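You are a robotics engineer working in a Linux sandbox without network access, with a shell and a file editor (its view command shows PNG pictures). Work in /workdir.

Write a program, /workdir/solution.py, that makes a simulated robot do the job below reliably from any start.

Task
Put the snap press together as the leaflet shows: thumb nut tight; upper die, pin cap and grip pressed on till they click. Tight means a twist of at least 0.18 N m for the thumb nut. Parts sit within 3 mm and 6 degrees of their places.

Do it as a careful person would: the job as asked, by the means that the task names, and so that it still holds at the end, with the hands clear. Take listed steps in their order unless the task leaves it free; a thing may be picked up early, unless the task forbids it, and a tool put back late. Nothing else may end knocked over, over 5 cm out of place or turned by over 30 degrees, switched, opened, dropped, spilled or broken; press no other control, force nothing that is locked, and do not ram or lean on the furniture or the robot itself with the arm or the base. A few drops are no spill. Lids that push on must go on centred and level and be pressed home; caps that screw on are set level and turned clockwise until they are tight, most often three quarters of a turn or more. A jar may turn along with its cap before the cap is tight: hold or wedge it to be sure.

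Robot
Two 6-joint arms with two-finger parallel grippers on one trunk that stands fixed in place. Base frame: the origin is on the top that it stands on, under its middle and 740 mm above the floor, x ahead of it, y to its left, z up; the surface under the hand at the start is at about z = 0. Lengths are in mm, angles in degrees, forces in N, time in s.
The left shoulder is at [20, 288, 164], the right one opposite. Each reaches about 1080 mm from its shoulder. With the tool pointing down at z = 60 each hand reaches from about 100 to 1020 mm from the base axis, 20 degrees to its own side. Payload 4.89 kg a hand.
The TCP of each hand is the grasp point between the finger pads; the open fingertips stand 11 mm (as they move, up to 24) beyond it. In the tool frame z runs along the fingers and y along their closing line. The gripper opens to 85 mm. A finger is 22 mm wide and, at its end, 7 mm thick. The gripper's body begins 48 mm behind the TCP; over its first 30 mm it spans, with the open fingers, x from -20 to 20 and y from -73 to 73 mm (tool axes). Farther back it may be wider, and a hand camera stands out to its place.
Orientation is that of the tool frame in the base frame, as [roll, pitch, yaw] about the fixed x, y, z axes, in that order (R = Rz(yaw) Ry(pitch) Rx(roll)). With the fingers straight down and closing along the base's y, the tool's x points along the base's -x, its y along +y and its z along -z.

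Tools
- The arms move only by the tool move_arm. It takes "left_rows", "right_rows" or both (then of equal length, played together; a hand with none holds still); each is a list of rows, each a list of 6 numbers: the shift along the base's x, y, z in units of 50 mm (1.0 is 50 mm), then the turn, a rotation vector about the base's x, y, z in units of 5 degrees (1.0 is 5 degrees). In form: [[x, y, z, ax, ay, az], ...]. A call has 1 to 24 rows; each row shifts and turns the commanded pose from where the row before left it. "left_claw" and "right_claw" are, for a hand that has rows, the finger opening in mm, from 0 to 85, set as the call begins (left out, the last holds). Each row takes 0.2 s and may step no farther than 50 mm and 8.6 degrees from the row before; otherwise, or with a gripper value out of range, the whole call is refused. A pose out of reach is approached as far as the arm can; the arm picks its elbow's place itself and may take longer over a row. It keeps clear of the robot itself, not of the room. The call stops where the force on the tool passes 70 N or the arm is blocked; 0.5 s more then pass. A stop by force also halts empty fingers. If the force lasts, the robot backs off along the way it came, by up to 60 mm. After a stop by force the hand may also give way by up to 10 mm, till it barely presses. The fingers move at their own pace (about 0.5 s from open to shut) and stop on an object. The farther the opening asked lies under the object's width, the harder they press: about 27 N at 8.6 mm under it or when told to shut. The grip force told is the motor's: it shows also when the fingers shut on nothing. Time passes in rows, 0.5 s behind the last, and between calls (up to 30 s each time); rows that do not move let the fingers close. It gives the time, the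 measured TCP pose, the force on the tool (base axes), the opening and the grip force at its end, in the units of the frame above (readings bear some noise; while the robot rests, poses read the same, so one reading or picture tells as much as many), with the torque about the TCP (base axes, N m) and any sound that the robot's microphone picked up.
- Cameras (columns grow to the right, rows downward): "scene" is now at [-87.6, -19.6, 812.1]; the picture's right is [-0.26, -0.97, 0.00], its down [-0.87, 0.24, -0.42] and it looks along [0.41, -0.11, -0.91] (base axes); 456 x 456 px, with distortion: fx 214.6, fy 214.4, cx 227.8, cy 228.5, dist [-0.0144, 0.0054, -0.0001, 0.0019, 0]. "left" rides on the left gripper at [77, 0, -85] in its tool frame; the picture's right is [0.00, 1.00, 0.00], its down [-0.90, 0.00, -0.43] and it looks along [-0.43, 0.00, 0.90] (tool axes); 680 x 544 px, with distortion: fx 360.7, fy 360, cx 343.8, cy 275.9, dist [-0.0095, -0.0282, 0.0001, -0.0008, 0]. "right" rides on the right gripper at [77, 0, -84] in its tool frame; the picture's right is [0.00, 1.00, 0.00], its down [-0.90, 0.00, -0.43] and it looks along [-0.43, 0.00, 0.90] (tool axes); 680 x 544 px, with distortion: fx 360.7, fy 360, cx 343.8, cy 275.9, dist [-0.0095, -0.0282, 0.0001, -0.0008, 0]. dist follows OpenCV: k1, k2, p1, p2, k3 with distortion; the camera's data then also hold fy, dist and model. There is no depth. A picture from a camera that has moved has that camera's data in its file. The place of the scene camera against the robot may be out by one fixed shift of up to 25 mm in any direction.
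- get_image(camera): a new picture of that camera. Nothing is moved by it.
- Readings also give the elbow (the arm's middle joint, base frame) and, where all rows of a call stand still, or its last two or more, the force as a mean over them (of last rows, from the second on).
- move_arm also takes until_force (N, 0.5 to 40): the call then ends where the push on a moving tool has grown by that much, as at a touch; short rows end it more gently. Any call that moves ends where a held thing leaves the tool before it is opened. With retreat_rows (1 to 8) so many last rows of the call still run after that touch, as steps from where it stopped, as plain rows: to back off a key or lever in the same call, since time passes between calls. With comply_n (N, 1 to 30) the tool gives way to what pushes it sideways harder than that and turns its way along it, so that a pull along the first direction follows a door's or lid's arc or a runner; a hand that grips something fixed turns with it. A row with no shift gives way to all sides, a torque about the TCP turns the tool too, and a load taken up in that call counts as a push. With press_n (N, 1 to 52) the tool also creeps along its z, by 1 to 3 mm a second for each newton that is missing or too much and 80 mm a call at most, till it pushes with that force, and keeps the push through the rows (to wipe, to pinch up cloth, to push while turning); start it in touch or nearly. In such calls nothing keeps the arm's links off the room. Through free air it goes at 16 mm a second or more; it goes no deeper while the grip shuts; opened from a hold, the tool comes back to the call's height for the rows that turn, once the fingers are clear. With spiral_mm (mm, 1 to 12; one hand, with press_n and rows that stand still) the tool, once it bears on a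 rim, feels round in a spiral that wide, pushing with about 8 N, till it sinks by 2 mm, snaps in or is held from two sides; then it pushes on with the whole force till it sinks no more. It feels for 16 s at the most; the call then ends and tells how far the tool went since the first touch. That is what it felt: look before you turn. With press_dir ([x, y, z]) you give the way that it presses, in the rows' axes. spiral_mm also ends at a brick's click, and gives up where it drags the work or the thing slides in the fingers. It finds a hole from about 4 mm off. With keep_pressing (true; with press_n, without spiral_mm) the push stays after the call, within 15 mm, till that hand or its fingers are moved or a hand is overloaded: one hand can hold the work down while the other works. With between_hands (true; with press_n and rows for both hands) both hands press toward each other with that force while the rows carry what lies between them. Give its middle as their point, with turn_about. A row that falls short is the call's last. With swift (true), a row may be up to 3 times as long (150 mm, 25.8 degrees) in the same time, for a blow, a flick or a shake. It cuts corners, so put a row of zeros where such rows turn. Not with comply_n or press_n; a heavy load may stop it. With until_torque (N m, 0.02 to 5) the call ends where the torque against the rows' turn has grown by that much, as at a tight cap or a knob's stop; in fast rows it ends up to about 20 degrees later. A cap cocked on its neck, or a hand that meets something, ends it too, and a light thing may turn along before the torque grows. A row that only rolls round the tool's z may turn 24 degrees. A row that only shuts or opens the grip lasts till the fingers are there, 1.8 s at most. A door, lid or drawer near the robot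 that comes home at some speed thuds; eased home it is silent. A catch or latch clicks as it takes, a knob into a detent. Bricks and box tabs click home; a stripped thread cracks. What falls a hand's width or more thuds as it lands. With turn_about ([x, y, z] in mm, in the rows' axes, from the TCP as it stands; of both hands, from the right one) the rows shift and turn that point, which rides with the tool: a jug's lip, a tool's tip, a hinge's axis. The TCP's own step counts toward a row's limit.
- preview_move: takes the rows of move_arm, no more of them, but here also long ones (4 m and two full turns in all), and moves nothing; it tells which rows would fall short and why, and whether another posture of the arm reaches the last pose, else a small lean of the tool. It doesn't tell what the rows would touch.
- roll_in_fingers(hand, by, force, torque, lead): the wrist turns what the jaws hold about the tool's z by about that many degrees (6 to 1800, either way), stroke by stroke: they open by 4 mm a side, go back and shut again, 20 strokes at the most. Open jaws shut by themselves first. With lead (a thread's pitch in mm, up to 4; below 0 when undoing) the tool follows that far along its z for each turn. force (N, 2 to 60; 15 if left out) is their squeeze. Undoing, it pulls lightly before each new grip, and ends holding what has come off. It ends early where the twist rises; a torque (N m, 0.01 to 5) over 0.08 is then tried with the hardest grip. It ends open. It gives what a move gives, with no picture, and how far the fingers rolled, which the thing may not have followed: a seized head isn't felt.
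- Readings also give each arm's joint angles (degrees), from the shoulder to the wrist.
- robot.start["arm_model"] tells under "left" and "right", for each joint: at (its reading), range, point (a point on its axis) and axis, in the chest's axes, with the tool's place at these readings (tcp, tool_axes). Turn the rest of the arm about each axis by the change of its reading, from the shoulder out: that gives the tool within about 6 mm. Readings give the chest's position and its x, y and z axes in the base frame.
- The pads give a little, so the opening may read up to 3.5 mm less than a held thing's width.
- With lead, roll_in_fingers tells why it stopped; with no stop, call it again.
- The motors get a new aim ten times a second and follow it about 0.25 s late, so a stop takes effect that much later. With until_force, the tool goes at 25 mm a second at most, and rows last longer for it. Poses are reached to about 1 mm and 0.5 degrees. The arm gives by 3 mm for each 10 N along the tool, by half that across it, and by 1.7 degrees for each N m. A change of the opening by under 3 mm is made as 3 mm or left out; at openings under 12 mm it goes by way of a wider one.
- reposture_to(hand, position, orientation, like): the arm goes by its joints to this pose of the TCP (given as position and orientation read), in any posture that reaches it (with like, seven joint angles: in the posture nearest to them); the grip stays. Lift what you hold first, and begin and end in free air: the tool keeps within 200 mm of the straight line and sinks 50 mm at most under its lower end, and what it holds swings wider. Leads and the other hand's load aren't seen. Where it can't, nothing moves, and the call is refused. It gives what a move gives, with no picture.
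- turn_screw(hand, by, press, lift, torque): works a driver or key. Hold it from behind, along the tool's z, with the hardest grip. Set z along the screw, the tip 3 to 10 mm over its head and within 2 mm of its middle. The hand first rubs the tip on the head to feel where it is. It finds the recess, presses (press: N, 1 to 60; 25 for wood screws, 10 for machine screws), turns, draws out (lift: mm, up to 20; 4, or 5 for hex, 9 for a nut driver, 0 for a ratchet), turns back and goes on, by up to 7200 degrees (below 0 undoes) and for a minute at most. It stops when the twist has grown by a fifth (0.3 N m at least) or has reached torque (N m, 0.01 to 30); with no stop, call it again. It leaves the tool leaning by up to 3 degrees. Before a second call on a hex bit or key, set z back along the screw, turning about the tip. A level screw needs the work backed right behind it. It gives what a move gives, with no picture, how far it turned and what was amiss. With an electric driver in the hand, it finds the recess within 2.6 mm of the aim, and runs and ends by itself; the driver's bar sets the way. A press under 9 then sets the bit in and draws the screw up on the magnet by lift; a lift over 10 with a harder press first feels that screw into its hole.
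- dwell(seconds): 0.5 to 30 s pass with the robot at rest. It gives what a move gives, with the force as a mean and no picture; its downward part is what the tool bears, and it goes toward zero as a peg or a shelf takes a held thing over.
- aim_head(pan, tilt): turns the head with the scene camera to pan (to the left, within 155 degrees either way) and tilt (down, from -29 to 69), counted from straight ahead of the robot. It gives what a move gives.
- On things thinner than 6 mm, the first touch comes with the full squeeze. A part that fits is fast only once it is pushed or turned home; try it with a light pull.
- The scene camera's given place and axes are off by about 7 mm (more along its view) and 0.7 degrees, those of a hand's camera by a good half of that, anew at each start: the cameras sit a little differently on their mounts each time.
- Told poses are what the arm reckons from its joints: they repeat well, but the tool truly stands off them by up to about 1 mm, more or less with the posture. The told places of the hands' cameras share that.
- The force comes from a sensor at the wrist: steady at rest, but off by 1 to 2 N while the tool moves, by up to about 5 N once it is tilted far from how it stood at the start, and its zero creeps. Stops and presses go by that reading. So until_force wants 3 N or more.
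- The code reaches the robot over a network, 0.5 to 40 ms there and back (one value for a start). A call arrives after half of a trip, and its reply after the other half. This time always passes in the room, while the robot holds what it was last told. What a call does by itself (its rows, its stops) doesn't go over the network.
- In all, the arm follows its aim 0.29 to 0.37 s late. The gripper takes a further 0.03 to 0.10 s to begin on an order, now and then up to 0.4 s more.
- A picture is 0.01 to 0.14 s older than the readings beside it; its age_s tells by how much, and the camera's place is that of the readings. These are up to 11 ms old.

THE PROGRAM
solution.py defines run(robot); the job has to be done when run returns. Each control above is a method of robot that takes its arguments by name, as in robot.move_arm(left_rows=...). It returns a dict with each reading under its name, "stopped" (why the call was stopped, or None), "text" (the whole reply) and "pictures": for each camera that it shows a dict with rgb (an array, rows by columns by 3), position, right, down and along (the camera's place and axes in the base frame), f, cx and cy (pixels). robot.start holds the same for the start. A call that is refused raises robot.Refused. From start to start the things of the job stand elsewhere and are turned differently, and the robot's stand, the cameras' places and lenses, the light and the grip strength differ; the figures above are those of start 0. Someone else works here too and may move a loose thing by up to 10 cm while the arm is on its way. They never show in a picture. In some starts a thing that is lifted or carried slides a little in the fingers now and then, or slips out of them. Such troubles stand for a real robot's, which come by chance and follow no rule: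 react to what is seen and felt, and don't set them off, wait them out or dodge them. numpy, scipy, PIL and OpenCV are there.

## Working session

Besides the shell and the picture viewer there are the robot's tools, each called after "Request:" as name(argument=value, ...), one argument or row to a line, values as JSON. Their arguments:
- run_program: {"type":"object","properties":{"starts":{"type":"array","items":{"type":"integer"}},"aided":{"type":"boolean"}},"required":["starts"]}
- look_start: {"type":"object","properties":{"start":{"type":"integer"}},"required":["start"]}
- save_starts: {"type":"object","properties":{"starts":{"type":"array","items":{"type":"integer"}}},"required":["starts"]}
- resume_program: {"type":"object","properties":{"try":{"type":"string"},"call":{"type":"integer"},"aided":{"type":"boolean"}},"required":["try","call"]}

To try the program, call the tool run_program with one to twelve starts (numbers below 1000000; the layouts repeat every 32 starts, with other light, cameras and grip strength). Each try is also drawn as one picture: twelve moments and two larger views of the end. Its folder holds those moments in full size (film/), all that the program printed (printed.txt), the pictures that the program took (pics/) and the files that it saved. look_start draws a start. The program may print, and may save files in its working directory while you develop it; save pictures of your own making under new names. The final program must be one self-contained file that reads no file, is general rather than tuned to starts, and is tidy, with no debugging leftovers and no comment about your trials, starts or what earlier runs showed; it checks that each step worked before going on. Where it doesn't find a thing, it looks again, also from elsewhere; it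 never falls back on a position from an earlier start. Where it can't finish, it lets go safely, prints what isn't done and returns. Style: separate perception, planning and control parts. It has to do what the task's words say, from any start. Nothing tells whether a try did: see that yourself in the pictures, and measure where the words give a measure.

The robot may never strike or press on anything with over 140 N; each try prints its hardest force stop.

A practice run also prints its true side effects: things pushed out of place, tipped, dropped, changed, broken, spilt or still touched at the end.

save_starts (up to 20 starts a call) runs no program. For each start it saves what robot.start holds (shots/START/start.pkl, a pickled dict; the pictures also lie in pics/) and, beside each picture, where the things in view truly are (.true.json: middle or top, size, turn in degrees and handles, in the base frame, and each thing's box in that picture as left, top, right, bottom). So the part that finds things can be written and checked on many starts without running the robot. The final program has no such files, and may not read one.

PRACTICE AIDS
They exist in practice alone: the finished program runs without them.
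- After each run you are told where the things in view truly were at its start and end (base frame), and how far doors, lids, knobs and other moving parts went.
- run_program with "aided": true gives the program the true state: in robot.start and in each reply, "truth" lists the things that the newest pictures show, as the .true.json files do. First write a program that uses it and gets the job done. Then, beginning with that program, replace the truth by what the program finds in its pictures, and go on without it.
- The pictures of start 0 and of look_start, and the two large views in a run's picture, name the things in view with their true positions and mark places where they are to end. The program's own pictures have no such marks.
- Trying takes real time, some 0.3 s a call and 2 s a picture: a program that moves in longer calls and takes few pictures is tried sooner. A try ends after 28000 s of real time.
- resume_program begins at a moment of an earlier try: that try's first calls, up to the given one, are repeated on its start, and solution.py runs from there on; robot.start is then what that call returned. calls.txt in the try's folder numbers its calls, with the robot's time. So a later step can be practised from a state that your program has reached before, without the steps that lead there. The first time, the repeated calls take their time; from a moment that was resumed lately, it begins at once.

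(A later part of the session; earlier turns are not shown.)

```bash
cd /workdir; cat src/g_job.py
```

```text
ATTEMPTS = 7
SEEN_WELL = 0.3


class Assembly:
    """The steps of the leaflet."""

    def __init__(self, shop):
        self.shop = shop
        self.clicked = set()

    # --- Places

    def braces(self, helper, name, place, obstacles):
        back, point = BACKS[name]
        return braces(helper.side, carry(self.shop.things[back].pose, point), -place.way, obstacles)

    def place_of(self, name):
        """Where a part is to be let go; for the nut that is the start of the thread."""
        shop, part = self.shop, PARTS[name]
        seat = part.seat @ shift(0, 0, THREAD_LENGTH * (name == "thumb nut"))
        place = Place(shop.things[part.host], seat, seat[:3, 2] * part.lead)
        if name not in BACKS:
            return place
        return replace(place, helpers={
            shop.other(helper).side: arm_solids(helper.side, brace, 0).moved(SAME, -14)
            for helper in shop.hands.values()
            for brace in itertools.islice(self.braces(helper, name, place, shop.obstacles()), 1)})

    def suited(self, hand, place):
        """A place as turned to suit the way the load is held, or None if there is no such turn."""
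        obstacles = self.shop.obstacles(hand.load).moved(SAME, 1)
        setting = plan_seat(hand.load.name, hand.side, inverse(hand.held), place, obstacles)
        return setting and setting[1]

    def sits(self, name, place):
        return self.shop.things[name].is_near(place.pose, 3, 6) and (name not in BACKS or name in self.clicked)

    # --- Taking parts and letting them go

    def pick(self, hand, thing, grasp, views, lift):
        shop, width = self.shop, PARTS[thing.name].width
        shop.travel(hand, thing.pose @ grasp, width + PICK_PLAY)
        for _ in range(2):
            views.append(shop.look(hand))
            if not follow_up(thing, views, shop.known):
                raise Trouble(f"the {thing.name} has been moved")
            hand.creep(thing.pose @ grasp)
            hand.settle(thing.pose @ grasp)
        hand.grip()
        hand.load, hand.held = thing, as_gripped(thing.name, inverse(hand.pose) @ thing.pose)
        if not hand.holds or hand.line(shift(*lift) @ hand.pose, 5, until_force=12):
            self.release(hand)
            raise Trouble(f"the {thing.name} didn't come with the fingers")

    def release(self, hand):
        thing = hand.load
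        thing.pose = hand.pose @ hand.held
        hand.load = None
        hand.rest(1, claw=PARTS[thing.name].width + RELEASE_PLAY)
        self.shop.withdraw(hand)

    def lay_down(self, hand, spots=None):
        """Puts the load down at the first of these places, or of any on the boards, that suits the way it is held."""
        shop = self.shop
        spots = spots or stopovers(hand.load, shop.boards, shop.obstacles(hand.load))
        for spot in filter(None, (self.suited(hand, spot) for spot in spots)):
            shop.travel(hand, hand.carrying(spot.poised))
            self.slide(hand, spot, 4)
            self.release(hand)
            return
        raise Trouble(f"there is no room to lay the {hand.load.name} down")

    def fetch(self, name, place):
        """Gives a hand that holds a part in a way that suits its place, or None if the part sits there already."""
        shop = self.shop
        for _ in range(5):
            for hand in shop.hands.values():
                if hand.load and self.suited(hand, place):
                    return hand
                if hand.load:
                    self.lay_down(hand)
            views, thing = shop.locate(name), shop.things[name]
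            if name == "return spring" and thing.pose[2, 2] < -0.3:
                thing.pose = thing.about_centre(turn(180, 0, 0)).pose
            if self.sits(name, place):
                return None
            near = shop.nearest_hand(thing.centre)
            move = plan_move(thing, (near.side, shop.other(near).side), place, shop.boards, shop.obstacles(thing))
            if move is None:
                break
            side, grasp, goal = move
            self.pick(shop.hands[side], thing, grasp, views, place.way_back(thing))
            if goal is not place:
                self.lay_down(shop.hands[side], [goal])
        raise Trouble(f"there is no way to take the {name}")

    # --- Lining up

    def gauge(self, hand, host, views):
        """Measures how the load sits in the fingers, and where its host is."""
        shop, thing, known = self.shop, hand.load, self.shop.known
        shop.track_press(views, shop.other(hand))
        pinch = hand.pose @ shift(0, 0, fingertip(hand.opening) - 8)
        thing.pose = slid(thing, pinch, views, known)
        seen = sightings(shop.press, views, known) + sightings(thing, views, known)
        freedoms = [(thing, IN_FINGERS, pinch)] + [(view, BETWEEN_ARMS) for view in views[1:]]
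        if host is not shop.press:
            seen += sightings(host, views, known)
            freedoms.append((host, (0.7, 0.7, 0.7, 1, 1, 0 if host.model.is_round else 1)))
        fit(seen, freedoms, (6, 4, 3, 2, 2))
        if sharpness(sightings(thing, views, known)) > SEEN_WELL:
            hand.held = inverse(hand.pose) @ thing.pose

    def measure(self, hand, place):
        """Has both hands look at the load by its place."""
        shop, thing = self.shop, hand.load
        views = [shop.look(hand)]
        at_seat = arm_solids(hand.side, hand.carrying(place.pose), hand.opening + RELEASE_PLAY)
        eyes = [thing.centre + hand.pose[:3, :3] @ way for way in ((1, 0, 0), (1, 0, 1), (0, 0, 1), (1, 0, -1))]
        for _ in range(2):
            views += shop.look_at(shop.other(hand), thing, eyes, (170, 210, 260), (75, 60, 45, 30), at_seat)
            eyes = [views[-1].eye]
        self.gauge(hand, place.host, views)

    def line_up(self, hand, place):
        """Brings the load before its place and measures it there; gives the place as turned to suit the grasp."""
        for _ in range(3):
            turned = self.suited(hand, place)
            if turned is None:
                break
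            self.shop.travel(hand, hand.carrying(turned.poised))
            if hand.line(hand.carrying(turned.poised), 5, until_force=8):
                hand.line(shift(*-8 * turned.way) @ hand.pose, 4)
            self.measure(hand, turned)
            if hand.load.at(hand.pose @ hand.held).is_near(turned.poised, 5, 5):
                hand.settle(hand.carrying(turned.poised))
                return turned
        raise Trouble(f"the {hand.load.name} can't be lined up as it is held")

    # --- Putting parts in

    def depth_left(self, hand, place):
        return (place.pose - hand.pose @ hand.held)[:3, 3] @ place.way

    def slide(self, hand, place, force=6):
        """Moves the load along its way in till it meets something; gives how far it is from the seat."""
        hand.line(shift(*2.5 * place.way) @ hand.carrying(place.pose), 2.5, until_force=force)
        return self.depth_left(hand, place)

    def back_off(self, hand, place):
        """Draws the load back the way it went in."""
        hand.aim = hand.pose
        hand.line(shift(*(self.depth_left(hand, place) - np.linalg.norm(place.entry)) * place.way) @ hand.pose, 4)

    def insert(self, hand, place, short=1.6):
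        """Slides the load to within so much of its seat; where it catches, it feels round for the way in."""
        for _ in range(4):
            caught = self.slide(hand, place)
            if caught < short:
                return
            hand.play([hand.aim] * 2, press_n=8, press_dir=place.way.tolist(), spiral_mm=3)
            left = self.depth_left(hand, place)
            if left > caught - 1.2:
                break
            place = place.at(shift(*left * place.way) @ hand.pose @ hand.held)
        raise Trouble(f"the {hand.load.name} doesn't go in")

    def insert_lever(self, hand, place):
        """Lowers the lever into the fork; where it catches on a cheek, it tries a little to the side."""
        for aside in (0, 0.9, -0.9, 1.8, -1.8):
            tried = place.at(place.pose @ shift(aside, 0, 0))
            hand.settle(hand.carrying(tried.poised))
            if self.slide(hand, tried) < 1.6:
                return
        raise Trouble("the press lever doesn't go in")

    def brace(self, hand, place):
        """Sets the other hand's shut fingertips behind what takes this one's load."""
        shop, helper = self.shop, self.shop.other(hand)
        obstacles = shop.space(helper).obstacles + arm_solids(hand.side, hand.carrying(place.pose), hand.opening)
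        brace = next(self.braces(helper, hand.load.name, place, obstacles), None)
        if brace is None:
            raise Trouble(f"there is no room for both hands at the {hand.load.name}")
        poised = hand.aim
        helper.rest(1, claw=0)
        shop.travel(helper, brace)
        helper.creep(brace)
        if not np.allclose(hand.aim, poised):
            shop.travel(hand, poised, give_way=False)
            hand.creep(poised)
        if not helper.line(shift(*-(BRACE_LEAD + 5) * place.way) @ brace, 1.5, until_force=3):
            raise Trouble(f"the {helper.side} hand has missed the {BACKS[hand.load.name][0]}")

    def press_home(self, hand, place):
        """Pushes the load on against the other hand till it clicks."""
        self.brace(hand, place)
        helper, way = self.shop.other(hand), place.way
        stay, free, clicks = helper.pose, hand.force, hand.clicks
        self.insert(hand, place, 3.5)
        while hand.clicks == clicks and (free - hand.force) @ way < 36 and self.depth_left(hand, place) > -5:
            yielded = (helper.pose - stay)[:3, 3] @ way
            drive({hand: [shift(*way) @ hand.aim] * 3, helper: [shift(*-(0.5 + yielded) * way) @ helper.aim] * 3})
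        if hand.clicks > clicks:
            self.clicked.add(hand.load.name)
        drive({hand: [hand.pose] * 2, helper: [shift(*share * way) @ stay for share in (0, 3)]})
        if hand.load.name not in self.clicked:
            raise Trouble(f"the {hand.load.name} doesn't click")

    def inspect(self, name, place):
        """Makes sure that a part which was let go sits at its place."""
        shop, thing = self.shop, self.shop.things[name]
        views = [shop.look(hand) for hand in shop.hands.values()]
        for hand in (*shop.hands.values(), None):
            seen = sightings(thing, views, shop.known)
            freedoms = [(thing, (1, 1, 1, 1.5, 1.5, 0 if thing.model.is_round else 1.5))]
            fit(seen + sightings(shop.press, views, shop.known),
                freedoms + [(view, BETWEEN_ARMS) for view in views], (6, 4, 3, 2))
            if sharpness(seen) > SEEN_WELL and self.sits(name, place):
                return views
            if hand:
                views += shop.look_at(hand, thing, [view.eye for view in views], tilts=(70, 50, 30))
        raise Trouble(f"the {name} doesn't sit at its place")

    def mount(self, name):
        """Puts a part on the press."""
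        place = self.place_of(name)
        hand = self.fetch(name, place)
        if hand is None:
            return
        place = self.line_up(hand, place)
        put_in = self.press_home if name in BACKS else self.insert_lever if name == "press lever" else self.insert
        try:
            put_in(hand, place)
        except Trouble:
            if hand.holds and name not in self.clicked:
                self.back_off(hand, place)
            else:
                self.release(hand)
            raise
        self.release(hand)
        self.shop.withdraw(self.shop.other(hand))
        self.inspect(name, place)

    # --- The thumb nut

    def stroke(self, hand, poses, twist):
        """Turns the nut through these poses and goes back.

        Gives whether the twist was reached, and how far aside the nut seems to be from where it was taken to be.
        """
        width, free = PARTS["thumb nut"].width, hand.force
        hand.grip()
        if abs(hand.opening - width) > 3.5:
            hand.rest(1, claw=width + RELEASE_PLAY)
            raise Trouble("the fingers missed the thumb nut")
        push = hand.force - free
        reached = hand.play(poses[1:], until_torque=twist)
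        push += hand.force
        hand.rest(1, claw=width + RELEASE_PLAY)
        push -= hand.force
        got_to = np.argmin([angle_between(pose[:3, 1], hand.pose[:3, 1]) for pose in poses])
        hand.play(poses[got_to::-1])
        return reached, push * (0.06, 0.06, 0)

    def tighten(self, name):
        """Screws the nut down till it resists in two strokes running, then firmly home."""
        shop, part = self.shop, PARTS[name]
        nut, place = shop.things[name], Place(shop.press, part.seat, UP)
        side, poses = max(((side, plan_stroke(side, place.pose, shop.obstacles(nut))) for side in SIDES),
                          key=lambda plan: len(plan[1]))
        hand, resisted = shop.hands[side], 0
        shop.travel(hand, poses[0], part.width + RELEASE_PLAY)
        hand.creep(poses[0])
        for _ in range(3200 // (STROKE_STEP * (len(poses) - 1))):
            reached, aside = self.stroke(hand, poses, 0.24)
            poses = [shift(*aside) @ pose for pose in poses]
            hand.play(poses[:1])
            resisted = resisted + 1 if reached else 0
            if resisted == 2:
                break
        else:
            raise Trouble(f"the {name} doesn't get tight")
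        slow = [between(a, b, share / 4) for a, b in zip(poses[:6], poses[1:]) for share in range(4)]
        self.stroke(hand, slow, 0.42)
        nut.pose = place.pose
        shop.withdraw(hand)
        self.inspect(name, place)

    # --- The whole

    def recover(self):
        """Brings both hands into free air, and notes what they have lost."""
        for hand in self.shop.hands.values():
            hand.aim = hand.pose
            hand.rest(2)
            if hand.load and not hand.holds:
                self.release(hand)
            self.shop.withdraw(hand)

    def persist(self, step, name):
        """Tries a step till it works, now and then with a fresh look at the bench; tells whether it did."""
        for attempt in range(ATTEMPTS):
            try:
                if attempt:
                    self.recover()
                if attempt in (3, 5):
                    self.shop.look_round()
                step(name)
                return True
            except Exception as trouble:
                print(f"{name}: {trouble}")
        return False

    def assemble(self):
        """Follows the leaflet till a step can't be done."""
        for name in PARTS:
            if name in self.shop.mounted:
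                continue
            steps = (self.mount, self.tighten) if name == "thumb nut" else (self.mount,)
            if not all(self.persist(step, name) for step in steps):
                return
            self.shop.mounted.append(name)

    def stand_clear(self):
        """Puts down what is still held, and takes the hands away from the press."""
        self.recover()
        for hand in self.shop.hands.values():
            if hand.load:
                self.lay_down(hand)
            self.shop.park(hand)


def run(robot):
    shop = Workshop(robot)
    job = Assembly(shop)
    for stage in (shop.survey, job.assemble, job.stand_clear):
        try:
            stage()
        except Exception as trouble:
            print(trouble)
    left = [name for name in PARTS if name not in shop.mounted]
    print("Not done: " + ", ".join(left) + "." if left else "The snap press is put together.")
```

```bash
cd /workdir; cat src/d_planning.py src/e_control.py
```

```text
# =============================================================================
# Planning
# =============================================================================

TRAVEL_GAP = 14.0
FREE_GAP = 22.0
LEAST_GAP, AMPLE_GAP = 1.2, 3.0
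LIFT = 32.0
PICK_PLAY, RELEASE_PLAY = 14, 8
JOINT_LEVERS = np.array([800, 900, 700, 400, 320, 130]) * math.pi / 180
EASY_JOINTS = np.array([20, 0, 100, 100, 90, 0])
LIMP = 12.0


def arm_solids(side, pose, opening):
    """An arm with its hand as an obstacle for the other one."""
    links = arm_chain(side, arm_joints(side, pose, LIMP))[1]
    rods = [Rod(a - unit(b - a) * radius * 0.8, b + unit(b - a) * radius * 0.8, radius).solid for a, b, radius in links]
    return Solids.union(rods).moved(SAME, -12) + hand_model(round(opening)).solids.moved(pose, -3)


@functools.lru_cache(maxsize=None)
def hand_balls(opening, play=0):
    """The skin of the hand, with a margin that grows with the distance from the fingertips.

    With play, it takes in the fingers both at the opening and so much wider.
    """
    balls = hand_model(opening + play).balls.copy()
    if play:
        balls = np.vstack([balls] + [Box((-11, 11), (y, y), (0, fingertip(opening)), grid=4.5).balls
                                     for y in (-opening / 2, opening / 2)])
    balls[:, 3] += np.clip(-balls[:, 2] / 20, 0, 4)
    return balls


class Space:
    """The room that one arm has among a set of obstacles."""

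    def __init__(self, side, obstacles, opening, play=0, load=Shape.balls):
        """load holds the balls, in the tool frame, of a part that is carried."""
        self.side, self.obstacles = side, obstacles
        self.balls = np.vstack([hand_balls(round(opening), play), load])

    def hand_gap(self, pose, cap=30.0):
        return self.obstacles.clearance(placed(pose, self.balls), cap)

    def arm_gap(self, joints, cap=30.0):
        pose, links = arm_chain(self.side, joints)
        chains = [rod_balls(*link) for link in links]
        gap = self.obstacles.clearance(np.vstack(chains[1:] + [chains[0][3:]]), cap)
        hand = placed(pose, np.array([(0, 0, -120, 45), (0, 0, -60, 70), (0, 0, 0, 50), (80, 0, -100, 28)]))
        for moving, fixed in ((np.vstack([hand, *chains[4:]]), chains[0]), (hand, chains[2])):
            apart = np.linalg.norm(moving[:, None, :3] - fixed[None, :, :3], axis=2)
            gap = min(gap, (apart - moving[:, 3:] - fixed[:, 3]).min())
        return gap

    def gap(self, joints, cap=30.0):
        return min(self.hand_gap(arm_chain(self.side, joints)[0], cap), self.arm_gap(joints, cap))

    def admits_arm(self, pose):
        joints = arm_joints(self.side, pose)
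        return joints is not None and self.arm_gap(joints, TRAVEL_GAP + 1) > TRAVEL_GAP

    def admits(self, pose):
        """Whether the tool at this pose is in reach and in free air."""
        return self.admits_arm(pose) and self.hand_gap(pose) > TRAVEL_GAP

    def way_out(self, pose, wanted=FREE_GAP):
        """The pose in free air to which the roomiest straight way leads from this one, or None."""
        gap = self.hand_gap(pose)
        if gap >= wanted:
            return pose
        back = -pose[:3, 2]
        level = unit(back * (1, 1, 0))
        best, least_cost = None, math.inf
        for way in map(unit, (back, UP, back + UP, level, level + back, (0, -1, 0), (0, 1, 0), (-1, 0, 0), (1, 0, 0),
                              (0, -2, 1))):
            cost = 0.0
            for gone in range(5, 160, 5):
                there = shift(*gone * way) @ pose
                room = self.hand_gap(there)
                cost += 1 / max(room, 0.5) ** 2
                if room < np.clip(gap, -2, 2) - 0.5 or cost >= 0.9 * least_cost:
                    break
                if room >= wanted:
                    if self.admits_arm(there):
                        best, least_cost = there, cost
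                    break
        return self.way_out(pose, wanted - 7) if best is None and wanted > TRAVEL_GAP else best

    def _leg_is_free(self, a, b, gap_a, gap_b):
        """Whether a straight move of the joints keeps its distance, as far as its ends allow."""
        length = np.linalg.norm((b - a) * JOINT_LEVERS) + 1e-6
        gone = 0.0
        while gone < length:
            need = min(TRAVEL_GAP, gap_a - 1 + 0.05 * gone, gap_b - 1 + 0.05 * (length - gone))
            gap = self.gap(a + (b - a) * gone / length, 70)
            if gap < need:
                return False
            gone += max(5.0, gap - need / 2)
        return True

    def _stand_offs(self, joints):
        """Postures that the arm can reach by lifting or drawing back the tool."""
        pose, gap = arm_chain(self.side, joints)[0], self.gap(joints)
        postures = [joints]
        for up, back in ((50, 0), (0, 50), (60, 50), (0, 110), (130, 0), (120, 80), (220, 0), (220, 60)):
            posture = arm_joints(self.side, shift(0, 0, up) @ pose @ shift(0, 0, -back), 4)
            if posture is not None and self._leg_is_free(joints, posture, gap, TRAVEL_GAP + 1):
                postures.append(posture)
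        return postures

    def route(self, start, goal):
        """Postures that lead clear of everything from one tool pose to another, or None."""
        first, last = arm_joints(self.side, start, LIMP), arm_joints(self.side, goal, 4)
        if first is None or last is None or self.gap(last) < AMPLE_GAP:
            return None

        def free(a, b):
            return self._leg_is_free(a, b, self.gap(a), self.gap(b))

        def duration(path):
            return sum(np.abs(b - a).max() for a, b in zip(path, path[1:]))

        if free(first, last):
            return [first, last]
        pairs = list(itertools.product(self._stand_offs(first), self._stand_offs(last)))
        for path in sorted(([first, a, b, last] for a, b in pairs), key=duration):
            if free(path[1], path[2]):
                return path
        dice = np.random.default_rng(0)
        for _ in range(300):
            a, b = pairs[dice.integers(len(pairs))]
            via = np.clip(a + (b - a) * dice.random() + dice.normal(0, 22, 6), *JOINT_RANGE.T)
            if self.gap(via) > TRAVEL_GAP + 5 and free(a, via) and free(via, b):
                return [first, a, via, b, last]
        return None


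def strain(side, pose):
    """How far from an easy posture the arm is at a tool pose; infinite if it is out of reach."""
    joints = arm_joints(side, pose)
    return math.inf if joints is None else float((((joints - EASY_JOINTS) / (150, 150, 150, 130, 80, 250)) ** 2).sum())


def viewpoint(target, distance, heading, tilt, roll=180):
    """The tool pose from which the hand's camera sees a target well clear of the fingers."""
    return (shift(*target) @ leaning(heading, tilt, roll) @ shift(0, 0, -distance)
            @ turn(0, 15, 0) @ shift(*-CAMERA_PLACE))


def viewpoints(side, start, thing, blockers, eyes, distances, tilts):
    """Tool poses for a look at a thing, the best first.

    A good one shows much of it, from another side than the eyes that have seen
    it already, and is near the pose at which the tool starts.
    """
    now = arm_joints(side, start, LIMP)
    rated = []
    for distance, tilt, heading, roll in itertools.product(distances, tilts, range(0, 360, 15), (180, 0)):
        pose = viewpoint(thing.centre, distance, heading, tilt, roll)
        joints = arm_joints(side, pose)
        if joints is None:
            continue
        eye = carry(pose, CAMERA_PLACE)
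        points = carry(thing.pose, thing.model.outline(carry(inverse(thing.pose), eye))[:, :3])
        shown = 1 - blockers.in_line(thing.centre, eye, thing.model.radius).hide(points, eye).mean()
        novelty = min([math.sin(math.radians(angle_between(eye - thing.centre, other - thing.centre)))
                       for other in eyes], default=1)
        worth = shown * min(novelty, 0.9) * distances[0] / distance
        rated.append((worth - 0.0012 * np.abs(joints - now).max() - 0.03 * strain(side, pose), pose))
    return [pose for _, pose in by_score(rated, len(rated))]


@functools.lru_cache(maxsize=None)
def grasps(name):
    """The ways to hold a part, the best first, as (quality, tool pose on the part's handle)."""
    part, model = PARTS[name], MODELS[name]
    tip, hand = fingertip(part.width), hand_model(round(part.width + 4)).solids
    line = np.outer(np.arange(part.span[0] + 0.25, part.span[1], 0.5), UP)
    skin = placed(inverse(part.handle), model.balls)
    heights = spread(part.span[0] - 3, part.span[1] + 6, max(1.3 if name == "upper die" else 2.5, np.ptp(part.span) / 6))
    found = {}
    for slant, height, depth in itertools.product(range(0, 151, 10), heights, (-3.5, -2, 0, 3, 5.5, 8, 11, 15)):
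        grasp = shift(0, 0, height) @ leaning(0, slant) @ shift(0, 0, depth - tip)
        across, _, along = carry(inverse(grasp), line).T
        on_pad = (np.abs(across) < 10) & (along < tip - 1) & (along > tip - 30)
        length = 0.5 * on_pad.sum()
        if length >= 4 and hand.clearance(placed(inverse(grasp), skin), 1) > 0:
            inset = np.minimum(10 - np.abs(across[on_pad]), tip - 1 - along[on_pad]).max()
            quality = (min(length / min(np.ptp(part.span), 18), 1) + 0.6 * min(inset / 7, 1)
                       - abs(slant - part.slant) / 120 - 0.01 * abs(across[on_pad].mean()) - 0.004 * depth)
            found[slant, round(grasp[0, 3]), round(grasp[2, 3])] = quality, grasp
    return by_score(found.values(), len(found))


@functools.lru_cache(maxsize=None)
def spins(name):
    """The turns about its handle that make no difference to the fingers."""
    return np.array([turn(0, 0, angle) for angle in range(0, 360, 10 if MODELS[name].is_round else 180)])


def best_stance(space, choices, passes):
    """Of some tool poses, the roomiest and easiest one as (score, index), or None.

    passes are the shifts of that pose through which the tool has to get as well.
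    """
    hopeful = np.arange(len(choices))
    for balls, reach in ((space.balls[space.balls[:, 2] > 15][::2], 40), (space.balls[::9], 200)):
        points = balls[:, :3] @ choices[hopeful, :3, :3].transpose(0, 2, 1) + choices[hopeful, None, :3, 3]
        close = space.obstacles.near(choices[:, :3, 3].mean(0), reach + np.ptp(choices[:, :3, 3], axis=0).max() / 2)
        gaps = close.distances(points.reshape(-1, 3)).min(0, initial=99).reshape(-1, len(balls)) - balls[:, 3]
        hopeful = hopeful[gaps.min(1) >= LEAST_GAP]
    best = None
    for effort, index in sorted((0.15 * strain(space.side, choices[index]), index) for index in hopeful):
        if effort == math.inf or (best is not None and best[0] >= 1 - effort):
            break
        stops, gap = [way @ choices[index] for way in (SAME, *passes)], AMPLE_GAP
        for stop in stops:
            gap = space.hand_gap(stop, gap) if gap >= LEAST_GAP else gap
        score = 0.5 + 0.5 * gap / AMPLE_GAP - effort
        if gap >= LEAST_GAP and (best is None or score > best[0]) and all(map(space.admits_arm, (stops[0], stops[-1]))):
            score -= 0.15 * (1 - space.arm_gap(arm_joints(space.side, stops[0]), 50) / 50)
            best = max(best or (score, index), (score, index))
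    return best


def as_gripped(name, held):
    """The pose of a part in the tool frame, once the pads have squared and centred it."""
    handle = held @ PARTS[name].handle
    middle = carry(handle, (0, 0, np.clip(carry(inverse(handle), (0, 0, 17))[2], *PARTS[name].span)))
    across = handle[:3, 1] * np.sign(handle[1, 1])
    if MODELS[name].is_round:
        across = unit(np.array([0, 1, 0]) - handle[1, 2] * handle[:3, 2])
    squared = turn(*np.degrees(cross(across, (0, 1, 0))))
    return shift(middle[0], 0, middle[2]) @ squared @ shift(*-middle) @ held


@dataclass(frozen=True)
class Place:
    """Where a part is to go.

    seat is its pose on the host, and entry leads from there, in the host's
    axes, to where the part is still clear of the host.  helpers tells, for
    each hand that may bring the part, what room the other one needs there.
    """
    host: Thing
    seat: np.ndarray
    entry: np.ndarray
    helpers: dict = field(default_factory=lambda: {side: Solids() for side in SIDES})

    @property
    def pose(self):
        return self.host.pose @ self.seat

    @property
    def poised(self):
        return self.host.pose @ shift(*self.entry) @ self.seat

    @property
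    def way(self):
        """The direction in which the part goes in."""
        return -unit(self.host.pose[:3, :3] @ self.entry)

    def at(self, pose):
        return replace(self, seat=inverse(self.host.pose) @ pose)

    def way_back(self, thing):
        """The shift that frees a part: back along its way in if it has got part of that way, else upward."""
        back = (self.poised - thing.pose)[:3, 3]
        on_way = np.linalg.norm(cross(back, self.way)) < 2.5 and 0 < -back @ self.way < np.linalg.norm(self.entry) + 3
        return self.way * (back @ self.way) if on_way else LIFT * UP


def plan_seat(name, side, grasp, place, obstacles):
    """Of the turns that a part may have at its place, the best for this grasp as (score, place), or None."""
    if side not in place.helpers:
        return None
    obstacles += place.helpers[side]
    seats = place.pose @ (spins(name) if MODELS[name].is_round else SAME[None])
    way_in = [between(SAME, place.poised @ inverse(place.pose), share) for share in (0.5, 1)]
    stance = best_stance(Space(side, obstacles, PARTS[name].width, RELEASE_PLAY), seats @ grasp, way_in)
    return stance and (stance[0], place.at(seats[stance[1]]))


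class Transfer:
    """The ways in which one hand can bring a part to a place."""

    def __init__(self, name, side, place, obstacles):
        part = PARTS[name]
        self.space = Space(side, obstacles, part.width, PICK_PLAY)
        turned = [(quality, part.handle @ spins(name) @ hold @ roll)
                  for quality, hold in grasps(name) for roll in (SAME, turn(0, 0, 180))]
        self.options = turned if MODELS[name].is_round else [
            (quality, grasp[None]) for quality, choices in turned for grasp in choices]
        self.setting = functools.cache(lambda k: plan_seat(name, side, self.options[k][1][0], place, obstacles))

    def grasp_at(self, pose):
        """The best grasp (a tool pose on the part) if the part lies at this pose, or None."""
        best, best_score = None, -math.inf
        for k, (quality, choices) in enumerate(self.options):
            if quality + 1.75 < best_score:
                break
            setting = self.setting(k)
            if setting is not None and quality + setting[0] + 0.9 > best_score:
                taking = best_stance(self.space, pose @ choices, [shift(0, 0, LIFT)])
                if taking is not None and quality + setting[0] + taking[0] > best_score:
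                    best, best_score = choices[taking[1]], quality + setting[0] + taking[0]
        return best


def stopovers(thing, boards, obstacles):
    """Places on the boards where there is room to lay a part down, the best first."""
    tall = obstacles.above(BOARD_TOP + 2)
    lying = thing.at(turn(0, 90, 0) if thing.model.is_round else SAME)
    foot = np.append(lying.centre[:2], lying.balls[:, 2].min() - 1.5)
    for board, left in itertools.product(sorted(boards, key=lambda board: np.linalg.norm(board.centre - thing.centre)),
                                         (0, -60)):
        spots = np.array(list(itertools.product(range(-70, 71, 10), range(left, left + 61, 10), [BOARD_TOP])))
        spot = spots[tall.distances(carry(board.pose, spots)).min(0).argmax()]
        for yaw in (90, 45, 135, 270, 315, 225, 0, 180):
            place = Place(board, shift(*spot) @ turn(0, 0, yaw) @ shift(*-foot) @ lying.pose, 8 * UP)
            if tall.clearance(thing.at(place.pose).balls) > 8:
                yield place


def rested(thing, obstacles):
    """The pose of a thing when it is set exactly on what it is close above."""
    gap = obstacles.clearance(thing.balls)
    return shift(0, 0, -gap) @ thing.pose if abs(gap) < 2 else thing.pose


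def plan_move(thing, sides, place, boards, obstacles):
    """The side, grasp and goal for the next move of a part, or None.

    The goal is the place asked for or, if no grasp serves both for taking and
    for setting the part, a stopover from which one does.
    """
    lies, onward = rested(thing, obstacles), [Transfer(thing.name, side, place, obstacles) for side in sides]
    for side, transfer in zip(sides, onward):
        if (grasp := transfer.grasp_at(lies)) is not None:
            return side, grasp, place
    useful = (stopover for stopover in stopovers(thing, boards, obstacles)
              if any(transfer.grasp_at(rested(thing.at(stopover.pose), obstacles)) is not None for transfer in onward))
    for stopover in itertools.islice(useful, 10):
        for side in sides:
            if (grasp := Transfer(thing.name, side, stopover, obstacles).grasp_at(lies)) is not None:
                return side, grasp, stopover
    return None


BRACE_LEAD = 7.0


def braces(side, point, push, obstacles):
    """Yields tool poses just short of where the shut fingertips push on a point, the best first."""
    space, tips = Space(side, obstacles, 0), np.array([(x, y, fingertip(0)) for x in (-8, 8) for y in (-5, 5)])
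    rated = []
    for slant, heading, roll in itertools.product((0, 20, 35, 50, 65), range(0, 360, 30), (0, 90, 180, 270)):
        pose = pointing(-push) @ leaning(heading, slant, roll)
        depths = carry(pose, tips) @ push
        foremost = carry(pose, tips[depths > depths.max() - 0.5].mean(0))
        pose = shift(*point - foremost - BRACE_LEAD * push) @ pose
        rated.append((-slant / 150 - 0.15 * strain(side, pose), pose))
    for _, pose in by_score(rated, len(rated)):
        if space.admits_arm(pose) and space.hand_gap(pose) > 4 and space.admits(pose @ shift(0, 0, -25)):
            yield pose


STROKE_STEP = 7


def plan_stroke(side, seat, obstacles):
    """The tool poses of the longest clockwise stroke that a hand can make with the thumb nut."""
    width = PARTS["thumb nut"].width
    space = Space(side, obstacles, width, RELEASE_PLAY)
    best = []
    for slant, roll in itertools.product((25, 35), (0, 180)):
        hold = shift(0, 0, 9 + slant / 8) @ leaning(0, slant, roll) @ shift(0, 0, 5 - fingertip(width))
        poses = [seat @ turn(0, 0, -angle) @ hold for angle in range(-119, 120, STROKE_STEP)]
        for free, stroke in itertools.groupby(poses, lambda pose: space.hand_gap(pose, 4) > 2.5
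                                              and space.admits_arm(pose)):
            best = max(best, list(stroke) if free else [], key=len)
    return best


# =============================================================================
# Control
# =============================================================================

def drive(ways, claws=None, **options):
    """Runs hands through their poses, a row for each; tells whether a touch that was asked for ended it."""
    leader = next(iter(ways))
    for first in range(0, len(ways[leader]), 24):
        call = {hand.side + "_rows": hand.rows_through(poses[first:first + 24]) for hand, poses in ways.items()}
        call.update({hand.side + "_claw": float(np.clip(claw, 0, FULL_OPENING))
                     for hand, claw in (claws or {}).items() if claw is not None})
        reply = leader.robot.move_arm(**call, **options)
        leader.readings.update(reply)
        stop = reply["stopped"]
        for hand in ways:
            hand.clicks += any(sound in str(reply.get("heard")) for sound in ("click", "snap"))
            if stop or "press_n" in options:
                hand.aim = hand.pose
        if stop and "left the tool" in stop:
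            raise Trouble("the part has slipped out of the fingers")
        if stop and "asked" not in stop and "spiral_mm" not in options:
            raise Trouble(f"the {leader.side} arm {stop}")
        if stop:
            return True
    return False


class Hand:
    """One arm with its gripper and camera.

    aim is the pose that the arm is being told to keep; in contact it lies
    beyond the measured pose by as much as the arm gives.  load is the thing in
    the fingers, and held its pose in the tool frame.
    """

    def __init__(self, robot, side, readings):
        self.robot, self.side, self.readings = robot, side, readings
        self.camera = Camera()
        self.aim = self.pose
        self.load, self.held = None, SAME
        self.clicks = 0

    @property
    def pose(self):
        pose = shift(*self.readings[self.side + "_position"])
        pose[:3, :3] = Rotation.from_euler("xyz", self.readings[self.side + "_orientation"], degrees=True).as_matrix()
        return pose

    @property
    def opening(self):
        return float(np.clip(self.readings[self.side + "_opening"], 0, FULL_OPENING + 1))

    @property
    def force(self):
        return np.array(self.readings[self.side + "_contact_force"], float)

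    @property
    def torque(self):
        return np.array(self.readings[self.side + "_wrist_torque"], float)

    @property
    def holds(self):
        """Whether the fingers are as far apart as their load is wide."""
        return abs(self.opening - PARTS[self.load.name].width) < 3.5

    def carrying(self, pose):
        """The tool pose that puts the load at this pose."""
        return pose @ inverse(self.held)

    def picture(self):
        self.rest(1)
        return self.robot.get_image(camera=self.side)["pictures"][self.side]

    def rows_through(self, poses):
        rows = []
        for pose in poses:
            rows.append([*(pose[:3, 3] - self.aim[:3, 3]) / 50, *rotation_vector(pose @ inverse(self.aim)) / 5])
            self.aim = pose
        return np.round(rows, 5).tolist()

    def play(self, poses, claw=None, **options):
        return drive({self: poses}, {self: claw}, **options)

    def line(self, goal, step=25.0, **options):
        """Moves straight to a pose, by so many mm a row."""
        count = max(np.linalg.norm(goal[:3, 3] - self.aim[:3, 3]) / step,
                    np.linalg.norm(rotation_vector(goal @ inverse(self.aim))) / min(7, 2 * step), 0.5)
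        return self.play([between(self.aim, goal, share) for share in spread(0, 1, 1 / count)[1:]], **options)

    def creep(self, goal):
        """Moves slowly to a pose, on a way that should be free."""
        if self.line(goal, 5, until_force=8):
            raise Trouble(f"the {self.side} hand touched something on its way")

    def rest(self, rows=2, claw=None):
        """Stands still, so that the fingers finish moving and the force is a mean."""
        self.play([self.aim] * rows, claw)

    def strays(self, by):
        """Whether the measured pose is off the aim by more than so many mm or degrees."""
        error = inverse(self.aim) @ self.pose
        return max(np.linalg.norm(error[:3, 3]), np.linalg.norm(rotation_vector(error))) > by

    def settle(self, goal):
        """In free air: brings the measured pose to a goal.

        The arm doesn't follow very small steps, so it comes anew from a little way off.
        """
        for _ in range(3):
            if np.allclose(self.aim, goal) and not self.strays(0.5):
                break
            if self.strays(0.5):
                self.aim = between(self.aim, self.pose, 1 if self.strays(1.2) else 0.6)
            self.play([between(self.aim, goal, 0.5) @ shift(0, 0, -1.5), goal @ shift(0, 0, -1.5), goal, goal])

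    def grip(self):
        """Shuts the fingers and waits till they have stopped."""
        self.rest(1, claw=0)
        for _ in range(3):
            if self.readings[self.side + "_grip_force"] > 15:
                break
            self.rest(2)

    def follow(self, postures, claw=None):
        """Travels through postures that were planned from where the arm stands."""
        poses = []
        for a, b in zip(postures, postures[1:]):
            for count in itertools.count(1) if np.any(a != b) else ():
                leg = [arm_chain(self.side, a + (b - a) * share)[0] for share in np.linspace(0, 1, count + 1)]
                if all(np.linalg.norm(q[:3, 3] - p[:3, 3]) < 46
                       and np.linalg.norm(rotation_vector(q @ inverse(p))) < 8.4 for p, q in zip(leg, leg[1:])):
                    poses += leg[1:] + leg[-1:]
                    break
        if self.strays(1.2):
            self.aim = self.pose
        self.play(poses[:-1] or [self.aim], claw)
```

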